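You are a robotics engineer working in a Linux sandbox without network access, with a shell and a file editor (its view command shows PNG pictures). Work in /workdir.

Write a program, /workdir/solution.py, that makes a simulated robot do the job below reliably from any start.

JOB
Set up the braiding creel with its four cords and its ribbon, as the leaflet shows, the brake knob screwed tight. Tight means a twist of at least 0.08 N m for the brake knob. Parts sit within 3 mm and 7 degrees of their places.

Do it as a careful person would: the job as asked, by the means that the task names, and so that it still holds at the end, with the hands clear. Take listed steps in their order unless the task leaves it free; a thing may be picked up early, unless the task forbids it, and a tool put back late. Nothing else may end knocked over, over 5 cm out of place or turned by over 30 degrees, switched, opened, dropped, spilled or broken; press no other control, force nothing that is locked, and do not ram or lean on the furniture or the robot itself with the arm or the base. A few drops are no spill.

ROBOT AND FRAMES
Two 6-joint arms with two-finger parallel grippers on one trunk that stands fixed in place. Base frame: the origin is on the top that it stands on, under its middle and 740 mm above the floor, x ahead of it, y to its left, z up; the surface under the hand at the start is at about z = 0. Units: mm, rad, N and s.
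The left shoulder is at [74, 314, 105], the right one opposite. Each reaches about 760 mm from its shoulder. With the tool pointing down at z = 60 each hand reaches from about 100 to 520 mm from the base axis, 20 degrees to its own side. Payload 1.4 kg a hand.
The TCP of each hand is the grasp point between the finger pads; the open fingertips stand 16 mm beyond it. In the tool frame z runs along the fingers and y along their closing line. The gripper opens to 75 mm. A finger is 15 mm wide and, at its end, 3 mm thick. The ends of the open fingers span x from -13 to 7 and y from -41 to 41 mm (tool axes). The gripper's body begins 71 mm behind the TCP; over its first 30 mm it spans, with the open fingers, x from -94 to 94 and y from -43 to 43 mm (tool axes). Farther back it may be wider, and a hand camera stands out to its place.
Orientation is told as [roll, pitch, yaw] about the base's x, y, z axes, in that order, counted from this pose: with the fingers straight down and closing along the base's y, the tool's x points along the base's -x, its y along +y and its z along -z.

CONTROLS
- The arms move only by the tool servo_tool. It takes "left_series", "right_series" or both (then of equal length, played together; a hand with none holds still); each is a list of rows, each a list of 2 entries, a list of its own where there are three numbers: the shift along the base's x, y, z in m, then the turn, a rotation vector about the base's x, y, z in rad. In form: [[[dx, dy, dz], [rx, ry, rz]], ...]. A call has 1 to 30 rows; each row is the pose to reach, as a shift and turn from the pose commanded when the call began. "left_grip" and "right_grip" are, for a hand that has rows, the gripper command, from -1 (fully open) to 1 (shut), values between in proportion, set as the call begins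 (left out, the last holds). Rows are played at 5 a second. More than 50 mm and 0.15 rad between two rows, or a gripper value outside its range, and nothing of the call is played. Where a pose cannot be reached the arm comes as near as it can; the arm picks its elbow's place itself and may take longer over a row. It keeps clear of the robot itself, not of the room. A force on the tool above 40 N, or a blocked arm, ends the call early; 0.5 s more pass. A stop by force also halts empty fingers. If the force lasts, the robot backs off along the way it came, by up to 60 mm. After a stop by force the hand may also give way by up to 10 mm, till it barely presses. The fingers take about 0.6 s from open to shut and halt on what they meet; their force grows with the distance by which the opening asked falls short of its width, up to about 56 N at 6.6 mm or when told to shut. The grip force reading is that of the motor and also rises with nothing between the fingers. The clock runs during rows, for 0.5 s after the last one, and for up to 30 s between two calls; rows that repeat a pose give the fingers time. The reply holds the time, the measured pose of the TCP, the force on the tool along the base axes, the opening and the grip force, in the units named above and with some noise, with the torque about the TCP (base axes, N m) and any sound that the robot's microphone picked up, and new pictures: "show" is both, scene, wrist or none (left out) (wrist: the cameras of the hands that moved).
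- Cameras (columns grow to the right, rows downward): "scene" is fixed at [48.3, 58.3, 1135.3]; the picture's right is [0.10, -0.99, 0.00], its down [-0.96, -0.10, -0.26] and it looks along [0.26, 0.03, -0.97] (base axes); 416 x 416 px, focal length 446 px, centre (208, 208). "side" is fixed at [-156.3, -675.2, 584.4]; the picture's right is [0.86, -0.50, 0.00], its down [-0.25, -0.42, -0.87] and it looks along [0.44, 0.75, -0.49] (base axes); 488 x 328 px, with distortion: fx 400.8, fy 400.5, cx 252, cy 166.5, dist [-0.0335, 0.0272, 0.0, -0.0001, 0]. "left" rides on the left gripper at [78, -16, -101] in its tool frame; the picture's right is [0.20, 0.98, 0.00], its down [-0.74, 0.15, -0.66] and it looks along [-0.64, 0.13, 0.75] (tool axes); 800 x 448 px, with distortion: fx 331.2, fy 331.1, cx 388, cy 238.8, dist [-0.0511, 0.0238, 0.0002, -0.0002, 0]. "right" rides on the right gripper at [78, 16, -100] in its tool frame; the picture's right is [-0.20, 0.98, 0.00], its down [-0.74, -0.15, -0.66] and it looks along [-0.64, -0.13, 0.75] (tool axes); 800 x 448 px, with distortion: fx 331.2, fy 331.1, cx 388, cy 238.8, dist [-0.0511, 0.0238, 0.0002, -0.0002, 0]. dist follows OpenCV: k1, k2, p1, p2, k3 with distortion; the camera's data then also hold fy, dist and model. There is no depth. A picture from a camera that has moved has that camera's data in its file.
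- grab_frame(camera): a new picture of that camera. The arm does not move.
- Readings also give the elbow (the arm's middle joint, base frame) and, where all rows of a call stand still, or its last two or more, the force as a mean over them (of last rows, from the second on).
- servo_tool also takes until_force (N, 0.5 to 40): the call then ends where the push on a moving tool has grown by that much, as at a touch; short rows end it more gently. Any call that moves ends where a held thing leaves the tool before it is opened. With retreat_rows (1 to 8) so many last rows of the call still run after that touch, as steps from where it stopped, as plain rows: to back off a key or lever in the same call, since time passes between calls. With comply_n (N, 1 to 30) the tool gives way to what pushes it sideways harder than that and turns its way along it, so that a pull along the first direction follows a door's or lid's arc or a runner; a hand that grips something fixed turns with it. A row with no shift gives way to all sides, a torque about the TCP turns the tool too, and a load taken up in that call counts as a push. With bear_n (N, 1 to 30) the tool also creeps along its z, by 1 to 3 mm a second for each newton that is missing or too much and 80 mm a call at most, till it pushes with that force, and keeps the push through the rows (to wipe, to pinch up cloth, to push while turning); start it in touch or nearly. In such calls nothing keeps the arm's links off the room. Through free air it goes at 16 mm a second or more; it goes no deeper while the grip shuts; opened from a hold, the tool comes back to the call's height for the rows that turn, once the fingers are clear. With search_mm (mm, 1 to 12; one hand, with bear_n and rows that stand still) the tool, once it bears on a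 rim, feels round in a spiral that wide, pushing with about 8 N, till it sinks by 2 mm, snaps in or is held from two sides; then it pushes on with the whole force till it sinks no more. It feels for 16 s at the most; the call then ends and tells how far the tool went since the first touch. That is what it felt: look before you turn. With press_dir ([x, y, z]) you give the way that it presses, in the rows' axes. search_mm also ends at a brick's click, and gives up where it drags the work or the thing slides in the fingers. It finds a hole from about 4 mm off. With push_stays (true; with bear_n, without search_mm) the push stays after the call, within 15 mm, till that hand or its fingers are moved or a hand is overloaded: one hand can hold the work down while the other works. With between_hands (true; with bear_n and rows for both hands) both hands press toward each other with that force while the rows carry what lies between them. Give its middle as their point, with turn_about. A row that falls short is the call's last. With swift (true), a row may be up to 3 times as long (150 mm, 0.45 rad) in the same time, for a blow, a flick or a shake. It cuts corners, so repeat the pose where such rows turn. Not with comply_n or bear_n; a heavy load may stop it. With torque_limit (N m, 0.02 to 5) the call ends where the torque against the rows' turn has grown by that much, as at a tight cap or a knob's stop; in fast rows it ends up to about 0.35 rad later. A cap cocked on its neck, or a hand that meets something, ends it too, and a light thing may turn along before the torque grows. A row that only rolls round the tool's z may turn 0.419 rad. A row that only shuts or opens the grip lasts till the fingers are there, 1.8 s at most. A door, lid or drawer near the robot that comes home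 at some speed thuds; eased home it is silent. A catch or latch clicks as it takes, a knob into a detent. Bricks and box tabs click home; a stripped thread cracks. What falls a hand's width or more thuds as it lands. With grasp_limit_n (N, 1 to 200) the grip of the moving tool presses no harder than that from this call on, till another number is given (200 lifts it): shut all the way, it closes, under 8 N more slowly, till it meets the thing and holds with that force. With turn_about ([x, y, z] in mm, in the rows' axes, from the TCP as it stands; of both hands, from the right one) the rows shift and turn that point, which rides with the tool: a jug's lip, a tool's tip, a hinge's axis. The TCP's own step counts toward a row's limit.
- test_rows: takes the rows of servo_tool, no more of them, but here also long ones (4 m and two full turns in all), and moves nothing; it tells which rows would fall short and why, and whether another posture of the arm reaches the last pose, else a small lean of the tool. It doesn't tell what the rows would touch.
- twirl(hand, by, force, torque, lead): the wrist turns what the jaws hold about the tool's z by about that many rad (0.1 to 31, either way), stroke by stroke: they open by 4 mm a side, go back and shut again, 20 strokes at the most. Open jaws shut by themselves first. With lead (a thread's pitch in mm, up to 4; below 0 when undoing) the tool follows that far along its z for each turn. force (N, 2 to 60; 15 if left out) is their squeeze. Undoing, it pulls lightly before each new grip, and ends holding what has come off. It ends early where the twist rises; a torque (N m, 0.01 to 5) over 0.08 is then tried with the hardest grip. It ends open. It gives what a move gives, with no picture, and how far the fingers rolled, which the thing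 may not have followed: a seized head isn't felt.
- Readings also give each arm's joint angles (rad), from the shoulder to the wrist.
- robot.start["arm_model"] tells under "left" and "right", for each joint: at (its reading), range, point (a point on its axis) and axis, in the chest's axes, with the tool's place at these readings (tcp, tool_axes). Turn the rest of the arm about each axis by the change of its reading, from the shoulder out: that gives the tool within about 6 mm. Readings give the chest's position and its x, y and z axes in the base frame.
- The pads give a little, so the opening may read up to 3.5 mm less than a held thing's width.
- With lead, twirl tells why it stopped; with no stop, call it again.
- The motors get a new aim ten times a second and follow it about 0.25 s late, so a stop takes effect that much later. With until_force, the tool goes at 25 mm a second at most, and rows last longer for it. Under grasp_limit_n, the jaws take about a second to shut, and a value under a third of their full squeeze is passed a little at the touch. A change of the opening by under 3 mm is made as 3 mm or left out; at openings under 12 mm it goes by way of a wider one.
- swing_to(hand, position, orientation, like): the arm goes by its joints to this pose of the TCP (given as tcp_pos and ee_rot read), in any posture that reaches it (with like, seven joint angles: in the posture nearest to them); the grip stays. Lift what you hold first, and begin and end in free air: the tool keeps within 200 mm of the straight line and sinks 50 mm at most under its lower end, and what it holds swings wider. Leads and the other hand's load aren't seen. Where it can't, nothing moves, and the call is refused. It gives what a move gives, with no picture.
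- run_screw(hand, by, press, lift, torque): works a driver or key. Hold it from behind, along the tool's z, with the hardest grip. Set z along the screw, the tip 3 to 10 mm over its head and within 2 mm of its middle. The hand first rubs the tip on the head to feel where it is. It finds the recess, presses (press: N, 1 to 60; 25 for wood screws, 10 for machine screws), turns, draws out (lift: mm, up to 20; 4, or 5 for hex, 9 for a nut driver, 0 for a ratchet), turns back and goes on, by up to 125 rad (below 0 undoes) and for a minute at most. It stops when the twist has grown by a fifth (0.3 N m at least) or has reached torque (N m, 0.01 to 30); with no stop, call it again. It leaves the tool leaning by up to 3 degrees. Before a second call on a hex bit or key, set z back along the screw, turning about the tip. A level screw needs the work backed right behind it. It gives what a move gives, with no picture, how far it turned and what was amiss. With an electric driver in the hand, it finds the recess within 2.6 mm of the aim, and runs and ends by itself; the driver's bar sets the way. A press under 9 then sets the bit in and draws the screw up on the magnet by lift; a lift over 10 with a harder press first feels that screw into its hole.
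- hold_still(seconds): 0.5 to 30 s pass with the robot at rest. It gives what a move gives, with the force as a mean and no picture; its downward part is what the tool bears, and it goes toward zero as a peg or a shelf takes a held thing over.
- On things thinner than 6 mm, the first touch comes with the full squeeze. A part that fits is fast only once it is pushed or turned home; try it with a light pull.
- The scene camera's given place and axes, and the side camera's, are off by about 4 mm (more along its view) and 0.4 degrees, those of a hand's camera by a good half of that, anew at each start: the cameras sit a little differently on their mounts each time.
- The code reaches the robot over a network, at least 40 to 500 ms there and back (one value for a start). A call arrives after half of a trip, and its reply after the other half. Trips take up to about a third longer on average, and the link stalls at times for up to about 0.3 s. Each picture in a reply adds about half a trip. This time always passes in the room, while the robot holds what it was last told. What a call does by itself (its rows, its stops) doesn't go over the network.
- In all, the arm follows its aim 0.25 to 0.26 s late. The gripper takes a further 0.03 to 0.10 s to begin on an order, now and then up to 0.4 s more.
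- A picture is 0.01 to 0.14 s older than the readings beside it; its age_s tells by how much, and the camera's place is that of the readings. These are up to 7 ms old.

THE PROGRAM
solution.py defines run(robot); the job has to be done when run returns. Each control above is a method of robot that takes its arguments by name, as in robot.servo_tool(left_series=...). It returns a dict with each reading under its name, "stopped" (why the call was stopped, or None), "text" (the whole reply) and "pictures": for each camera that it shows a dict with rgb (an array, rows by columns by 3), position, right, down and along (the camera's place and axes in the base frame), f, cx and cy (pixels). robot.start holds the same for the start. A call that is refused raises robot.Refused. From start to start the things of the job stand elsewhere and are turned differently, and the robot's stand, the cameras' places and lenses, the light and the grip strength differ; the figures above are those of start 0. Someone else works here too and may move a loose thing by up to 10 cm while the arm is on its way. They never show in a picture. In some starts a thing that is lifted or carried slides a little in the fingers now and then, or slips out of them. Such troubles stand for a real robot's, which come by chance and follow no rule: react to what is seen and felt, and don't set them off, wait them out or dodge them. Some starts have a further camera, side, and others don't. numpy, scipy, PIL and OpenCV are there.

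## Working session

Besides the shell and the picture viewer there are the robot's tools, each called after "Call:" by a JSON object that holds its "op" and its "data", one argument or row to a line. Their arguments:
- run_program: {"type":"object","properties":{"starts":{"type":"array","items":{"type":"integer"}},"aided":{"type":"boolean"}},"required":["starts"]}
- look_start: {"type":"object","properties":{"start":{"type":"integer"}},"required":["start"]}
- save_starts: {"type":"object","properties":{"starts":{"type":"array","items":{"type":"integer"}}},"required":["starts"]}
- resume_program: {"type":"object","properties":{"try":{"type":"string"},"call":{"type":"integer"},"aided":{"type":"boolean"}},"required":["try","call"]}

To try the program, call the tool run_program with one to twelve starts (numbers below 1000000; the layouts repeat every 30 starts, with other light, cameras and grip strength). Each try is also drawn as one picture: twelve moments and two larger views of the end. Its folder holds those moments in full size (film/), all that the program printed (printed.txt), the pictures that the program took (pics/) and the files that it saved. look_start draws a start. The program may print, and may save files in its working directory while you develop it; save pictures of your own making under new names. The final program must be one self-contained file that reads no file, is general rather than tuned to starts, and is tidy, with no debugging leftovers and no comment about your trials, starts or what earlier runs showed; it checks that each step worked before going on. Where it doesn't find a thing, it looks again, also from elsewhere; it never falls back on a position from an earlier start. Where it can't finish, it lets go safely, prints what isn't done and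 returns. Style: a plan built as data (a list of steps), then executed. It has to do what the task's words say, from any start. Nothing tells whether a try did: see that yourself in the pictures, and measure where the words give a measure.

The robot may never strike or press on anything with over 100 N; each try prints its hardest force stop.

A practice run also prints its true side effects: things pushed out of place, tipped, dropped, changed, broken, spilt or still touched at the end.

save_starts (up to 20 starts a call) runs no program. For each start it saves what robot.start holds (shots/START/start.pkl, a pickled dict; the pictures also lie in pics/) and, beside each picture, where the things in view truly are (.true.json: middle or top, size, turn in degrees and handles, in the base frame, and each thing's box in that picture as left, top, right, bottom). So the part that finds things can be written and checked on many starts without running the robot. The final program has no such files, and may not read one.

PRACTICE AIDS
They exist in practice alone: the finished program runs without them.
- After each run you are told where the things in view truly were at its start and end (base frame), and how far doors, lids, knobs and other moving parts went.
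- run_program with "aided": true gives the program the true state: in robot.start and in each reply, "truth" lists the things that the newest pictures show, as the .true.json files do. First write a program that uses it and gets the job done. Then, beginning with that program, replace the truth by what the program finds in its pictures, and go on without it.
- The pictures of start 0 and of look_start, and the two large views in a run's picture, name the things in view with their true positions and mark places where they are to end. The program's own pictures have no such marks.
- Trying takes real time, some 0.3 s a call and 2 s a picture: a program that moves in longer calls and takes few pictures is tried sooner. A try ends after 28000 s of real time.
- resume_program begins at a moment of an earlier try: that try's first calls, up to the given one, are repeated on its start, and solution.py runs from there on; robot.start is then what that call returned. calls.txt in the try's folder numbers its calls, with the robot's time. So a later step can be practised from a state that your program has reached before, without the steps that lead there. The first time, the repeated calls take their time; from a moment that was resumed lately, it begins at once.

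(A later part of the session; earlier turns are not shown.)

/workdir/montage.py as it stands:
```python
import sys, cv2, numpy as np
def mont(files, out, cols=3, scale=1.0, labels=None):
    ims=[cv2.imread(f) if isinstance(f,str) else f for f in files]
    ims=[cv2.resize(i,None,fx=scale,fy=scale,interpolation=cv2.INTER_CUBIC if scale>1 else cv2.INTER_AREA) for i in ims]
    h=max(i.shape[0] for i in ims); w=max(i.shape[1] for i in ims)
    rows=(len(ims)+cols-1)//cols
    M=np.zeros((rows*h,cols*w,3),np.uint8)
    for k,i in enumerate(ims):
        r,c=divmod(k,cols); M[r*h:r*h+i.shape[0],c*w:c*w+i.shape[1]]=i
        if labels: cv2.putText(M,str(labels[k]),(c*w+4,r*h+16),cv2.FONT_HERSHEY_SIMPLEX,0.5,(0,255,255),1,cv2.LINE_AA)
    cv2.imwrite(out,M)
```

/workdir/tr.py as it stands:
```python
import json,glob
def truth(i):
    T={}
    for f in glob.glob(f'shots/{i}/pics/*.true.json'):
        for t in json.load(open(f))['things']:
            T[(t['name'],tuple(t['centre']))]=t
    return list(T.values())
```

View /workdir/v/a.png

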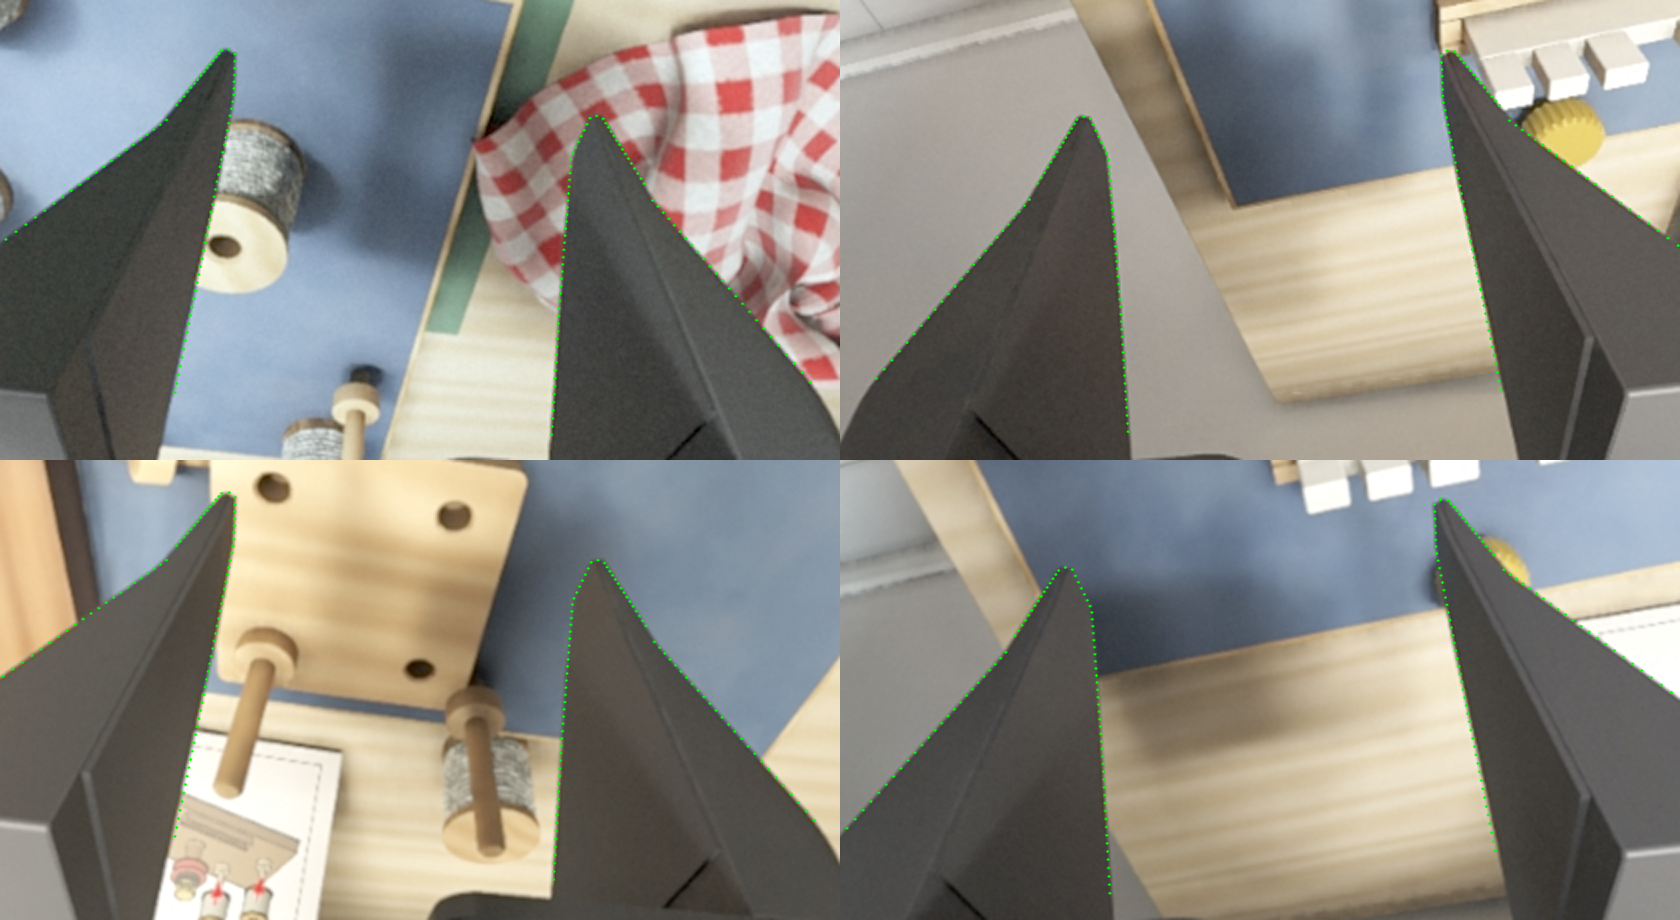

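```bash
cd /workdir; ls; wc -l src/*.py *.py
```

```text
ba.py
cal.pkl
cal2.pkl
dev.py
g.pkl
montage.py
pics
runs
shots
solution.py
src
start0
t1.py
t10.py
t2.py
t3.py
t4.py
t5.py
t6.py
t7.py
t8.py
t9.py
tr.py
v
vlib.py
xlib.py
   67 src/a_head.py
  113 src/b_shapes.py
  141 src/d_view.py
   32 ba.py
   16 dev.py
   11 montage.py
  110 solution.py
   26 t1.py
   36 t10.py
   10 t2.py
   24 t3.py
   44 t4.py
   17 t5.py
   19 t6.py
   44 t7.py
   36 t8.py
    7 t9.py
    7 tr.py
   29 vlib.py
   94 xlib.py
  883 total
```

```bash
cd /workdir; cat src/a_head.py src/b_shapes.py src/d_view.py
```

```text
"""Sets up the braiding creel as its leaflet shows.

The arms' readings are a few degrees off, so every fine move is guided by the hand's camera:
edge models of the creel, of the parts and of the fingers are fitted to its pictures.
Lengths are in mm, angles in rad, poses are 4 x 4 matrices in the base frame.
"""
import cv2
import numpy as np
from scipy import ndimage
from scipy.spatial import ConvexHull
from scipy.spatial.transform import Rotation

X, Y, Z = np.eye(3)
TOOL_DOWN = np.diag([-1.0, 1.0, -1.0])


class Trouble(Exception):
    """A step did not work out."""


# ---------------------------------------------------------------- poses

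def unit(v):
    return v / np.maximum(np.linalg.norm(v, axis=-1, keepdims=True), 1e-9)


def turn(rotvec):
    return cv2.Rodrigues(np.asarray(rotvec, float))[0]


def turn_of(R):
    return Rotation.from_matrix(R).as_rotvec()


def turn_onto(a, b):
    """The shortest turn that takes the direction a to b."""
    return turn(unit(np.cross(a, b)) * np.arccos(np.clip(a @ b, -1, 1)))


def pose(p=(0, 0, 0), R=np.eye(3)):
    T = np.eye(4)
    T[:3, :3], T[:3, 3] = R, p
    return T


def inverse(T):
    return pose(-T[:3, 3] @ T[:3, :3], T[:3, :3].T)


def apply(T, points):
    return np.asarray(points) @ T[:3, :3].T + T[:3, 3]


def nudged(T, twist):
    """T shifted by twist[:3] and turned about its own origin by twist[3:]."""
    return pose(T[:3, 3] + twist[:3], turn(twist[3:]) @ T[:3, :3])


def gap(T, T0):
    """The twist that nudges T0 to T."""
    return np.r_[T[:3, 3] - T0[:3, 3], turn_of(T[:3, :3] @ T0[:3, :3].T)]


def raised(T, height):
    return pose(height * Z) @ T


# ---------------------------------------------------------------- shapes

class Shape:
    """Convex solids (for hiding and clearance) and the edges that show in a picture."""

    def __init__(self, swell=-0.2):
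        self.solids, self.lines, self.rings, self.walls = [], [], [], []
        self.reach, self.swell = 0.0, swell

    def hull(self, corners):
        planes = np.unique(ConvexHull(corners).equations.round(5), axis=0)
        self.solids.append((planes, None))
        self.reach = max(self.reach, np.linalg.norm(corners, axis=1).max())
        return self

    def block(self, xs, ys, zs):
        return self.hull(np.array([(x, y, z) for x in xs for y in ys for z in zs], float))

    def line(self, *points):
        self.lines += zip(np.array(points[:-1], float), np.array(points[1:], float))
        return self

    def frame(self, xs, ys, z):
        (x0, x1), (y0, y1) = xs, ys
        return self.line((x0, y0, z), (x1, y0, z), (x1, y1, z), (x0, y1, z), (x0, y0, z))

    def ring(self, radius, z, at=(0, 0)):
        self.rings.append((np.array([*at, z], float), radius))
        return self

    def drum(self, radius, z0, z1, at=(0, 0), rims=(0, 1), wall=True):
        self.solids.append((np.array([(0, 0, 1, -z1), (0, 0, -1, z0)], float), (np.array(at), radius)))
        self.reach = max(self.reach, np.hypot(np.hypot(*at) + radius, max(abs(z0), abs(z1))))
        if wall:
            self.walls.append((np.array(at, float), radius, z0, z1))
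        for end in rims:
            self.ring(radius, (z0, z1)[end], at)
        return self

    def edges(self, eye, spacing):
        """Points along the edges as seen from the eye, and the edges' directions there."""
        lines, points, tangents = list(self.lines), [], []
        for at, radius, z0, z1 in self.walls:
            dx, dy = eye[:2] - at
            half = np.arccos(min(radius / np.hypot(dx, dy), 1))
            for a in np.arctan2(dy, dx) + np.array([-half, half]):
                xy = at + radius * np.array([np.cos(a), np.sin(a)])
                lines.append((np.r_[xy, z0], np.r_[xy, z1]))
        for a, b in lines:
            n = int(np.clip(np.linalg.norm(b - a) / spacing, 1, 45))
            points.append(a + np.outer((np.arange(n) + 0.5) / n, b - a))
            tangents.append(np.tile(unit(b - a), (n, 1)))
        for centre, radius in self.rings:
            a = np.linspace(0, 2 * np.pi, int(np.clip(6.3 * radius / spacing, 12, 60)), endpoint=False)
            points.append(centre + radius * np.c_[np.cos(a), np.sin(a), 0 * a])
            tangents.append(np.c_[-np.sin(a), np.cos(a), 0 * a])
        return np.vstack(points), np.vstack(tangents)

    def hides(self, points, eye, swell):
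        """Which points lie behind the solids, these being swollen by that much."""
        rays, hidden = unit(eye - points), np.zeros(len(points), bool)
        near = np.linalg.norm(np.cross(points, rays), axis=1) < self.reach + swell + 1
        if not near.any():
            return hidden
        p, d = points[near], rays[near]
        far = np.linalg.norm(eye - p, axis=1)
        for planes, round_ in self.solids:
            rate = d @ planes[:, :3].T + 1e-9
            t = (swell - p @ planes[:, :3].T - planes[:, 3]) / rate
            enter = np.where(rate < 0, t, 0).max(axis=1)
            leave = np.where(rate > 0, t, far[:, None]).min(axis=1)
            if round_:
                o, a = p[:, :2] - round_[0], (d[:, :2] ** 2).sum(axis=1) + 1e-9
                b = (o * d[:, :2]).sum(axis=1)
                root = np.sqrt(np.maximum(b * b - a * ((o * o).sum(axis=1) - (round_[1] + swell) ** 2), 0))
                enter, leave = np.maximum(enter, (-b - root) / a), np.minimum(leave, (root - b) / a)
            hidden[near] |= leave > enter + 0.01
        return hidden

    def distance(self, points):
        """The distance of each point from the solids (a little short near corners)."""
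        least = np.full(len(points), np.inf)
        for planes, round_ in self.solids:
            out = (points @ planes[:, :3].T + planes[:, 3]).max(axis=1)
            if round_:
                side = np.linalg.norm(points[:, :2] - round_[0], axis=1) - round_[1]
                out = np.where((out > 0) & (side > 0), np.hypot(out, side), np.maximum(out, side))
            least = np.minimum(least, out)
        return least


class Body:
    """A shape at a pose."""

    def __init__(self, shape, T):
        self.shape, self.T = shape, T

    @property
    def p(self):
        return self.T[:3, 3]

    @property
    def axis(self):
        return self.T[:3, 2]

    def hides(self, points, eye, swell):
        back = inverse(self.T)
        return self.shape.hides(apply(back, points), apply(back, eye), swell)

    def distance(self, points):
        return self.shape.distance(apply(inverse(self.T), points))


# ---------------------------------------------------------------- pictures and edge fitting

def sample(image, uv):
    """Bilinear lookup of an array of pixel positions."""
    flat = np.asarray(uv, np.float32).reshape(-1, 2)
    padded = np.resize(flat, (len(flat) // 512 + 1, 512, 2))
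    got = cv2.remap(image, padded, None, cv2.INTER_LINEAR, borderMode=cv2.BORDER_CONSTANT)
    return got.reshape(-1, *image.shape[2:])[:len(flat)].reshape(*uv.shape[:-1], *image.shape[2:])


class View:
    """A picture with its camera's pose T, and the hand that rides with that camera."""

    def __init__(self, picture):
        axes = np.array([picture["right"], picture["down"], picture["along"]]).T
        self.T = pose(picture["position"], Rotation.from_matrix(axes).as_matrix())
        self.focal = np.array([picture["f"], picture.get("fy", picture["f"])])
        self.centre = np.array([picture["cx"], picture["cy"]]) - 0.5
        self.dist = np.array(picture.get("dist", np.zeros(5)), float)
        self.size = np.array(picture["rgb"].shape[1::-1])
        self.riders = []
        self.rgb = rgb = cv2.GaussianBlur(picture["rgb"].astype(np.float32), (0, 0), 0.8)
        r, g, b = cv2.split(rgb)
        light = cv2.GaussianBlur(rgb.max(axis=2), (0, 0), 4)[..., None] + 25
        self.slopes = self.slopes_of(cv2.merge([(r + g + b) / 3, r - b, g - (r + b) / 2])) / light
        self.blue = np.log((b + 15) / (r + 15))

    @staticmethod
    def slopes_of(image):
        return np.dstack([cv2.Sobel(image, -1, *d, scale=1 / 8) for d in ((1, 0), (0, 1))])

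    @property
    def p(self):
        return self.T[:3, 3]

    def project(self, points):
        v = (points - self.p) @ self.T[:3, :3]
        xy = np.clip(v[..., :2] / np.maximum(v[..., 2:], 1), -3, 3)
        x, y = xy[..., :1], xy[..., 1:]
        k1, k2, p1, p2, k3 = self.dist
        r2 = x * x + y * y
        bent = xy * (1 + r2 * (k1 + r2 * (k2 + r2 * k3)) + 2 * p1 * y + 2 * p2 * x) + r2 * [p2, p1]
        return bent * self.focal + self.centre

    def inside(self, uv, border=3):
        return ((uv > border) & (uv < self.size - 1 - border)).all(axis=-1)

    def sees(self, points, others, own=None):
        """Which points are in the picture and behind none of the bodies, nor behind the hand."""
        seen = self.inside(self.project(points))
        covers = [(b, -0.2 if b is own else b.shape.swell) for b in others]
        covers += [(Body(shape, self.T @ T), shape.swell) for shape, T in self.riders]
        for body, swell in covers:
            if seen.any():
                seen[seen] = ~body.hides(points[seen], self.p, swell)
        return seen

    def outline(self, body, others=(), pixels=4.0):
        """The body's visible edge points, their pixels and the edges' normals in the picture."""
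        spacing = pixels * np.linalg.norm(body.p - self.p) / self.focal[0]
        points, tangents = body.shape.edges(apply(inverse(body.T), self.p), spacing)
        points, tangents = apply(body.T, points), tangents @ body.T[:3, :3].T
        seen = self.sees(points, [body] + [b for b in others if b is not body], body)
        points, uv = points[seen], self.project(points[seen])
        along = unit(self.project(points + 0.2 * tangents[seen]) - uv)
        return points, uv, along[:, ::-1] * [1, -1]

    def strength(self, uv, normals):
        """How strongly the colour changes across the normals rather than along the edges."""
        g = sample(self.slopes, uv)
        nx, ny = normals[..., :1], normals[..., 1:]
        across = np.linalg.norm(g[..., :3] * nx + g[..., 3:] * ny, axis=-1)
        along = np.linalg.norm(g[..., :3] * ny - g[..., 3:] * nx, axis=-1)
        return np.maximum(across - 0.7 * along, 0)

    def crossings(self, uv, normals, span):
        """The edges met within span pixels along each normal: their offsets and weights."""
        steps = np.arange(-span, span + 0.1, 0.5)
        s = self.strength(uv[:, None] + steps[:, None] * normals[:, None], normals[:, None])
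        left, mid, right = s[:, :-2], s[:, 1:-1], s[:, 2:]
        offsets = steps[1:-1] + 0.25 * (right - left) / np.maximum(2 * mid - left - right, 1e-6)
        weights = np.where((mid > left) & (mid >= right), mid ** 2 / (mid ** 2 + 0.03 ** 2), 0)
        weights *= np.sqrt(mid / (mid.max(axis=1, keepdims=True) + 1e-6))
        best = np.argsort(-weights, axis=1)[:, :5]
        return np.take_along_axis(offsets, best, 1), np.take_along_axis(weights, best, 1)

    def support(self, body, others=(), slack=1.5):
        """The share of the body's visible edges that the picture bears out, and their number."""
        _, uv, normals = self.outline(body, others)
        if len(uv) == 0:
            return 0.0, 0
        offsets, weights = self.crossings(uv, normals, 3)
        return (weights * (np.abs(offsets) < slack)).max(axis=1).mean(), len(uv)


def firmness(mm, rad):
    """The information matrix of a pose that is known to these standard deviations."""
    return np.diag(1 / np.r_[np.broadcast_to(mm, 3), np.broadcast_to(rad, 3)] ** 2)


def fit(pairs, free, others=(), blurs=(6, 3, 1.5, 0.8)):
    """Moves the free views and bodies until the edges of each (view, body) pair lie on the picture's.

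    free maps each of them to the firmness of its present pose. Returns their covariances.
    """
    slot = {m: slice(6 * i, 6 * i + 6) for i, m in enumerate(free)}
    start = {m: m.T for m in free}
    prior = np.zeros((6 * len(free),) * 2)
    for m in free:
        prior[slot[m], slot[m]] = free[m]
    normal = prior
    for blur in blurs:
        rows, offsets, weights = [], [], []
        for view, body in pairs:
            points, uv, normals = view.outline(body, others)
            if len(points) == 0:
                continue
            pull = np.stack([((view.project(points + 0.1 * e) - uv) * normals).sum(axis=1) / 0.1
                             for e in (X, Y, Z)], axis=1)
            row = np.zeros((len(points), len(prior)))
            for m, sign in ((body, 1), (view, -1)):
                if m in free:
                    row[:, slot[m]] = sign * np.c_[pull, np.cross(points - m.p, pull)]
            found = view.crossings(uv, normals, np.ceil(2.5 * blur + 1))
            rows.append(row), offsets.append(found[0]), weights.append(found[1])
        if not rows:
            break
        rows, offsets, weights = np.vstack(rows), np.vstack(offsets), np.vstack(weights)
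        moved = np.concatenate([gap(m.T, start[m]) for m in free])
        step = np.zeros(len(prior))
        for _ in range(8):
            like = weights * np.exp(-0.5 * ((offsets - (rows @ step)[:, None]) / blur) ** 2)
            like /= (like.sum(axis=1, keepdims=True) + 0.15) * (blur + 0.4) ** 2
            normal = prior + rows.T @ (rows * like.sum(axis=1)[:, None])
            step = np.linalg.solve(normal, rows.T @ (like * offsets).sum(axis=1) - prior @ moved)
        for m in free:
            m.T = nudged(m.T, step[slot[m]])
    spread = np.linalg.inv(normal)
    return {m: spread[slot[m], slot[m]] for m in free}
```

```bash
cd /workdir; cat xlib.py dev.py t4.py t7.py
```

```text
import numpy as np, pickle, time
from scipy.spatial.transform import Rotation as Rot
R0=np.diag([-1.,1,-1])
def rot_of(rpy): return Rot.from_euler('xyz',rpy).as_matrix()@R0
def rpy_of(R): return Rot.from_matrix(R@R0).as_euler('xyz')
class X:
    def __init__(s,robot):
        s.r=robot; s.last=robot.start; s.log=[('start',{},robot.start)]
    def call(s,name,**kw):
        rep=getattr(s.r,name)(**kw); s.log.append((name,kw,rep))
        if 'left_tcp_pos' in rep: s.last=rep
        return rep
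    def pose(s,h): return np.array(s.last[h+'_tcp_pos']),rot_of(s.last[h+'_ee_rot'])
    def rel(s,h,d,rv=(0,0,0),step=30,rstep=0.12,hold=0,**kw):
        d=np.array(d,float); rv=np.array(rv,float)
        n=max(1,int(np.ceil(max(np.linalg.norm(d)/step,np.linalg.norm(rv)/rstep))))
        rows=[[list(d*(k+1)/n/1000),list(rv*(k+1)/n)] for k in range(n)]
        rows+= [rows[-1]]*hold
        if 'grip' in kw: kw[h+'_grip']=kw.pop('grip')
        return s.call('servo_tool',**{h+'_series':rows},**kw)
    def go(s,h,p,rpy,**kw):
        p0,Ra=s.pose(h)
        rv=Rot.from_matrix(rot_of(rpy)@Ra.T).as_rotvec()
        rep=s.rel(h,np.array(p)-p0,rv,**kw)
        s.pr(h,f'go {p} {rpy}')
        return rep
    def pr(s,h,t=''):
        r=s.last
        print(t,'| t',r['time'],r[h+'_tcp_pos'],r[h+'_ee_rot'],'F',r[h+'_contact_force'],'M',r[h+'_moment'],'w',r[h+'_width'],r[h+'_finger_force'],r['stopped'])
    def save(s): pickle.dump(s.log,open('log.pkl','wb'))
def rotv(v): return Rot.from_rotvec(v).as_matrix()
def logr(R): return Rot.from_matrix(R).as_rotvec()
J=[0,1,3,4,5,6]
class Kin:
    def __init__(s,start,h):
        m=start['arm_model'][h]; c=np.array(start['chest position'])
        s.q0=np.array(m['at'])[J]; s.lim=np.array(m['range'])[J]
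        s.pt=np.array(m['point'])[J]+c; a=np.array(m['axis'])[J]; s.ax=a/np.linalg.norm(a,axis=1)[:,None]
        s.p=np.array(m['tcp'])+c; s.R=Rot.from_matrix(np.array(m['tool_axes']).T).as_matrix()
    def fk(s,q,jac=False):
        R=np.eye(3); t=np.zeros(3); A=[];P=[]
        for i in range(6):
            A.append(R@s.ax[i]); P.append(R@s.pt[i]+t)
            Ri=rotv(s.ax[i]*(q[i]-s.q0[i])); t=R@(s.pt[i]-Ri@s.pt[i])+t; R=R@Ri
        p=R@s.p+t
        if jac:
            A=np.array(A); P=np.array(P)
            return p,R@s.R,np.vstack([np.cross(A,p-P).T,A.T])
        return p,R@s.R
    def ik(s,p,R,q):
        q=np.array(q,float)
        for it in range(60):
            pp,RR,Jm=s.fk(q,True)
            e=np.r_[p-pp,200*logr(R@RR.T)]; Jm[3:]*=200
            if np.linalg.norm(e)<1e-3: break
            d=np.linalg.solve(Jm.T@Jm+np.eye(6)*4,Jm.T@e); d*=min(1,0.3/np.abs(d).max()); q+=d
        return q,np.linalg.norm(e)<0.1 and (q>s.lim[:,0]).all() and (q<s.lim[:,1]).all()
def tilted(az,tilt,roll=0): return rotv([0,0,az])@rotv([0,-tilt,0])@rotv([0,0,roll])@R0
class Arm:
    def __init__(s,x,h):
        s.x=x; s.h=h; s.k=Kin(x.log[0][2],h); s.qc=None
    def q(s): return np.array(s.x.last[s.h+'_joint angles'])[J]
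    def swing(s,p,R):
        q,ok=s.k.ik(np.array(p,float),R,s.q() if s.qc is None else s.qc)
        if not ok: print('no ik',p); return False
        r=s.x.call('swing_to',hand=s.h,position=list(map(float,p)),orientation=list(map(float,rpy_of(R))))
        s.qc=q; return True
    def rows(s,qs,**kw):
        p0,Ra=s.k.fk(s.qc); rows=[]
        for q in qs:
            p,R=s.k.fk(q); rows.append([list((p-p0)/1000),list(logr(R@Ra.T))])
        if 'grip' in kw: kw[s.h+'_grip']=kw.pop('grip')
        r=s.x.call('servo_tool',**{s.h+'_series':rows},**kw)
        s.qc=np.array(qs[-1]); r['qc']=s.qc.copy(); r['hand']=s.h
        extra=[l for l in r['text'].split('\n') if not l.startswith(('left_','right_','chest','time','left joints','right joints'))]
        if extra or r['stopped']: print(extra,r['stopped'])
        return r
    def goq(s,q,hold=0,**kw):
        p0,Ra=s.k.fk(s.qc); p,R=s.k.fk(q)
        n=int(np.ceil(max(np.linalg.norm(p-p0)/30,np.linalg.norm(logr(R@Ra.T))/0.1,np.abs(q-s.qc).max()/0.1,1e-3)))
        qs=[s.qc+(q-s.qc)*(i+1)/n for i in range(n)]+[q]*hold
        while len(qs)>30: s.rows(qs[:20]); qs=qs[20:]
        return s.rows(qs,**kw)
    def go(s,p,R,**kw):
        q,ok=s.k.ik(np.array(p,float),R,s.qc)
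        if not ok: print('no ik',p); return None
        return s.goq(q,**kw)
    def az(s,p): return np.arctan2(p[1]-s.k.pt[0][1],p[0]-s.k.pt[0][0])

def run(robot):
    np.set_printoptions(precision=3,suppress=True,linewidth=170)
    x=X(robot)
    try: main(x)
    finally: x.save()
import glob,pickle,json,os
for _f in sorted(glob.glob('/workdir/src/*.py')): exec(compile(open(_f).read(),_f,'exec'))
np.set_printoptions(precision=3,suppress=True,linewidth=170)
from montage import mont
from xlib import rot_of,Kin,J
from tr import truth
def loadlog(run): return pickle.load(open(f'/workdir/runs/{run}/log.pkl','rb'))
def draw(view,bodies,others=(),k=1,box=None,rgb=None,gamma=1.0):
    im=np.clip(view.rgb if rgb is None else rgb,0,255); im=(255*(im/255)**gamma).astype(np.uint8)[...,::-1]
    x0,y0,x1,y1=[int(v) for v in box] if box is not None else (0,0,*view.size)
    x0=max(x0,0);y0=max(y0,0)
    im=cv2.resize(np.ascontiguousarray(im[y0:y1,x0:x1]),None,fx=k,fy=k,interpolation=cv2.INTER_CUBIC)
    for i,b in enumerate(bodies):
        _,uv,_=view.outline(b,others)
        for u in (uv-[x0,y0]+.5)*k-.5: cv2.circle(im,tuple((u*16).round().astype(int)),12 if k>1.5 else 6,[(0,255,0),(255,0,255),(0,255,255),(255,255,0)][i%4],-1,cv2.LINE_AA,4)
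    return im
from dev import *
from scipy.optimize import minimize
G=dict(top=31.,hx=112.,hy=-10.,gx=66.,gy=42.,hr=6.,ry=-50.,rx=60.,rw=9.,rz=45.,sx=55.5,sw=4.5,py=18.,bx=157.,by=437.,rkz=26.,rk0=20.,rk1=130.,rk2=120.,rk3=220.,rr=6.,
  p1r=17.,p1z=76.,p2r=4.,p3z=113.,p0r=12.)
def board(g):
    s=Shape().block((-160,160),(-440,440),(0,9)).frame((-g['bx'],g['bx']),(-g['by'],g['by']),9)
    s.block((g['rk0'],g['rk1']),(g['rk2']+60,g['rk3']+60),(9,g['rkz'])).frame((g['rk0'],g['rk1']),(g['rk2']+60,g['rk3']+60),g['rkz'])
    for x in (40,110):
        for y in (200,260): s.ring(g['rr'],g['rkz'],(x,y))
    return s
def base(g):
    s=Shape().block((-140,140),(-70,70),(9,g['top'])).frame((-140,140),(-70,70),g['top'])
    for x in (-1,1): s.ring(g['hr'],g['top'],(x*g['hx'],g['hy'])).ring(g['hr'],g['top'],(x*g['gx'],g['gy']))
    xs=(-g['rx'],g['rx']); ys=(g['ry']-g['rw'],g['ry']+g['rw'])
    s.block(xs,ys,(g['top'],g['rz'])).frame(xs,ys,g['rz']).frame((-g['sx'],g['sx']),(g['ry']-g['sw'],g['ry']+g['sw']),g['rz'])
    at=(0,g['py'])
    s.drum(g['p0r'],g['top'],g['p1z']-8,at,rims=()).drum(g['p1r'],g['p1z']-1,g['p1z'],at,rims=(1,),wall=False).drum(g['p2r'],g['p1z'],g['p3z'],at,rims=(1,))
    return s
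def hand(w):
    s=Shape(2.5)
    S=[(15,-9,2.5),(-12,-26,7.5),(-42,-50,20),(-62,-94,26),(-72,-94,26)]
    for side in (-1,1):
        for a,b in zip(S,S[1:]): s.hull(np.array([(x,side*(w/2+y),z) for z,xb,t in (a,b) for x in (xb,6) for y in (0,t)],float))
    return s.block((-94,6),(-50,50),(-85,-60))
def views(run,h):
    out=[]
    for n,kw,r in loadlog(run)[1:]:
        if h in r.get('pictures',{}):
            v=View(r['pictures'][h]); v.tool=pose(r[h+'_tcp_pos'],rot_of(r[h+'_ee_rot'])); v.read=v.T.copy(); v.rep=r; v.raw=r['pictures'][h]['rgb']
            v.riders=[(hand(r[h+'_width']),inverse(v.T)@v.tool)]; out.append(v)
    return out
def scene(run,g):
    T={t['name']:t for t in loadlog(run)[0][2]['truth']}
    return [Body(board(g),pose(np.array(T['blue work board']['centre'])*[1,1,0])),Body(base(g),pose(np.array(T['creel base']['centre'])*[1,1,0]))]
if __name__=='__main__':
    run='007_start12'; B=scene(run,G); V=views(run,'left')
    ims=[draw(V[i],B,B) for i in (0,1)]
    import time;t=time.time()
    for v in V:
        fit([(v,b) for b in B],{v:firmness(15,.06)},B,(20,14,10,7,5,3,2,1))
        print(gap(v.T,v.read)*[1,1,1,57.3,57.3,57.3],[np.round(v.support(b,B),2) for b in B])
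    print(time.time()-t)
    ims+=[draw(V[i],B,B) for i in (0,1,7,11)]
    mont(ims,'v/a.png',2)
from t4 import *; from ba import bundle
import t4
g,cal=pickle.load(open('cal.pkl','rb'))
g.update(top=33,hx=112,hy=-12,gx=66,gy=40,py=15,ry=-52,rx=61.5,rw=10.3,rz=47,sx=56.5,sw=5.5,p1r=18,p1z=73,p2r=4,p3z=112,
 s_r=5.5,s_c0=16,s_c1=24,s_top=83,s_pin=4.8,s_cr=12,b_r=22,b_h=6.7,b_f=3,b_w=20,b_top=50,r_r=28,r_h=5,r_top=18,r_f=1.5,d_r=19,d_h=5.5,d_top=11,d_0=3,k_r=15.5,k_t=14,k_top=21,k_0=7,k_1=19,
 c_z=36,c_top=54,c_a=43,c_b=34,c_c=23.5,c_d=15.5,c_e=8,c_w=4,c_l=55,h_x=10,h_y=61,h_z=20)
def spindle(g): return Shape().drum(g['s_pin'],0,g['s_c0'],rims=()).drum(g['s_cr'],g['s_c0'],g['s_c1']).drum(g['s_r'],g['s_c1'],g['s_top'])
def bobbin(g): return Shape().drum(g['b_r'],0,g['b_f'],wall=False).drum(g['b_w'],g['b_f'],g['b_top']-g['b_f'],rims=()).drum(g['b_r'],g['b_top']-g['b_f'],g['b_top'],wall=False).ring(g['b_h'],g['b_top'])
def ribbon(g): return Shape().drum(g['r_r'],0,g['r_f'],rims=(0,),wall=False).drum(24,1.5,16.5,rims=(),wall=False).drum(g['r_r'],g['r_top']-1.5,g['r_top'],rims=(1,),wall=False).ring(g['r_h'],g['r_top'])
def disc(g): return Shape().drum(g['d_r'],g['d_0'],g['d_top']).ring(g['d_h'],g['d_top'])
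def knob(g): return Shape().drum(g['k_r'],g['k_0'],g['k_1'],rims=(0,)).drum(g['k_t'],g['k_1'],g['k_top'],rims=(1,),wall=False)
def comb(g):
    w=g['c_w'];l=g['c_l']
    s=Shape().block((-l,l),(-w,w),(0,g['c_z']))
    for sg in (-1,1):
        for y in (-w,w): s.line((sg*l,y,12),(sg*l,y,g['c_top']))
        for a,b in ((g['c_a'],l),(g['c_c']+0,g['c_b']+2),(g['c_e'],g['c_d']+2)):
            xs=sorted((sg*a,sg*b)); s.block(xs,(-w,w),(g['c_z'],g['c_top'])).frame(xs,(-w,w),g['c_top'])
    for y in (-w,w): s.line((-l,y,g['c_z']),(l,y,g['c_z']))
    return s
def holder(g): return Shape().block((-g['h_y'],g['h_y']),(-g['h_x'],g['h_x']),(0,g['h_z']-9)).frame((-g['h_y'],g['h_y']),(-g['h_x'],g['h_x']),g['h_z']-9)
MK={'creel spindle':spindle,'cord bobbin':bobbin,'ribbon bobbin':ribbon,'brake disc':disc,'brake knob':knob,'guide comb':comb}
items=[];items0=[];sets=[]
for run,h,L in cal:
    V=views(run,h); T=loadlog(run)[0][2]['truth']; S=scene(run,g)
    def mk0(g,S=S): return [Body(board(g),S[0].T),Body(base(g),S[1].T)]
    def mk(g,T=T):
        sh={n:f(g) for n,f in MK.items()}
        P=lambda t:pose([*t['centre'][:2],t['foot_top_z'][0]],turn([0,0,np.radians(t['yaw'])]))
        return [Body(sh[t['name']],P(t)) for t in T if t['name'] in MK]+[Body(holder(g),P(t)) for t in T if t['name']=='guide comb']
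    for v,l in zip(V,L):
        v.T=l[0]
        if l[4][1][0]>.6: items.append((v,mk,firmness(1e-3,1e-6))); items0.append((v,mk0,firmness(3,.015)))
    sets.append((V,mk,mk0))
if __name__=='__main__':
    g=bundle(items0,g,['rx','rw','rz','sx','sw','p3z'],[1.5]*3+[.8]*5)
    items=items[::2]
    g=bundle(items,g,[k for k in g if k[1]=='_'],[3]*2+[2]*3+[1.2]*4+[.8]*3)
    print({k:round(float(v),1) for k,v in g.items() if k[1]=='_' or k in ['rx','rw','rz','sx','sw','p3z']})
    pickle.dump(g,open('g.pkl','wb'))
    ims=[]
    for (V,mk,mk0),i,box in ((sets[3],5,(200,0,600,280)),(sets[1],-3,(200,0,600,280)),(sets[2],11,(400,0,800,280)),(sets[5],-2,(200,0,600,280))):
        B=mk(g)+mk0(g); ims.append(draw(V[i],B,B,2.2,box,V[i].raw,.7))
    mont(ims,'v/a.png',2)
```

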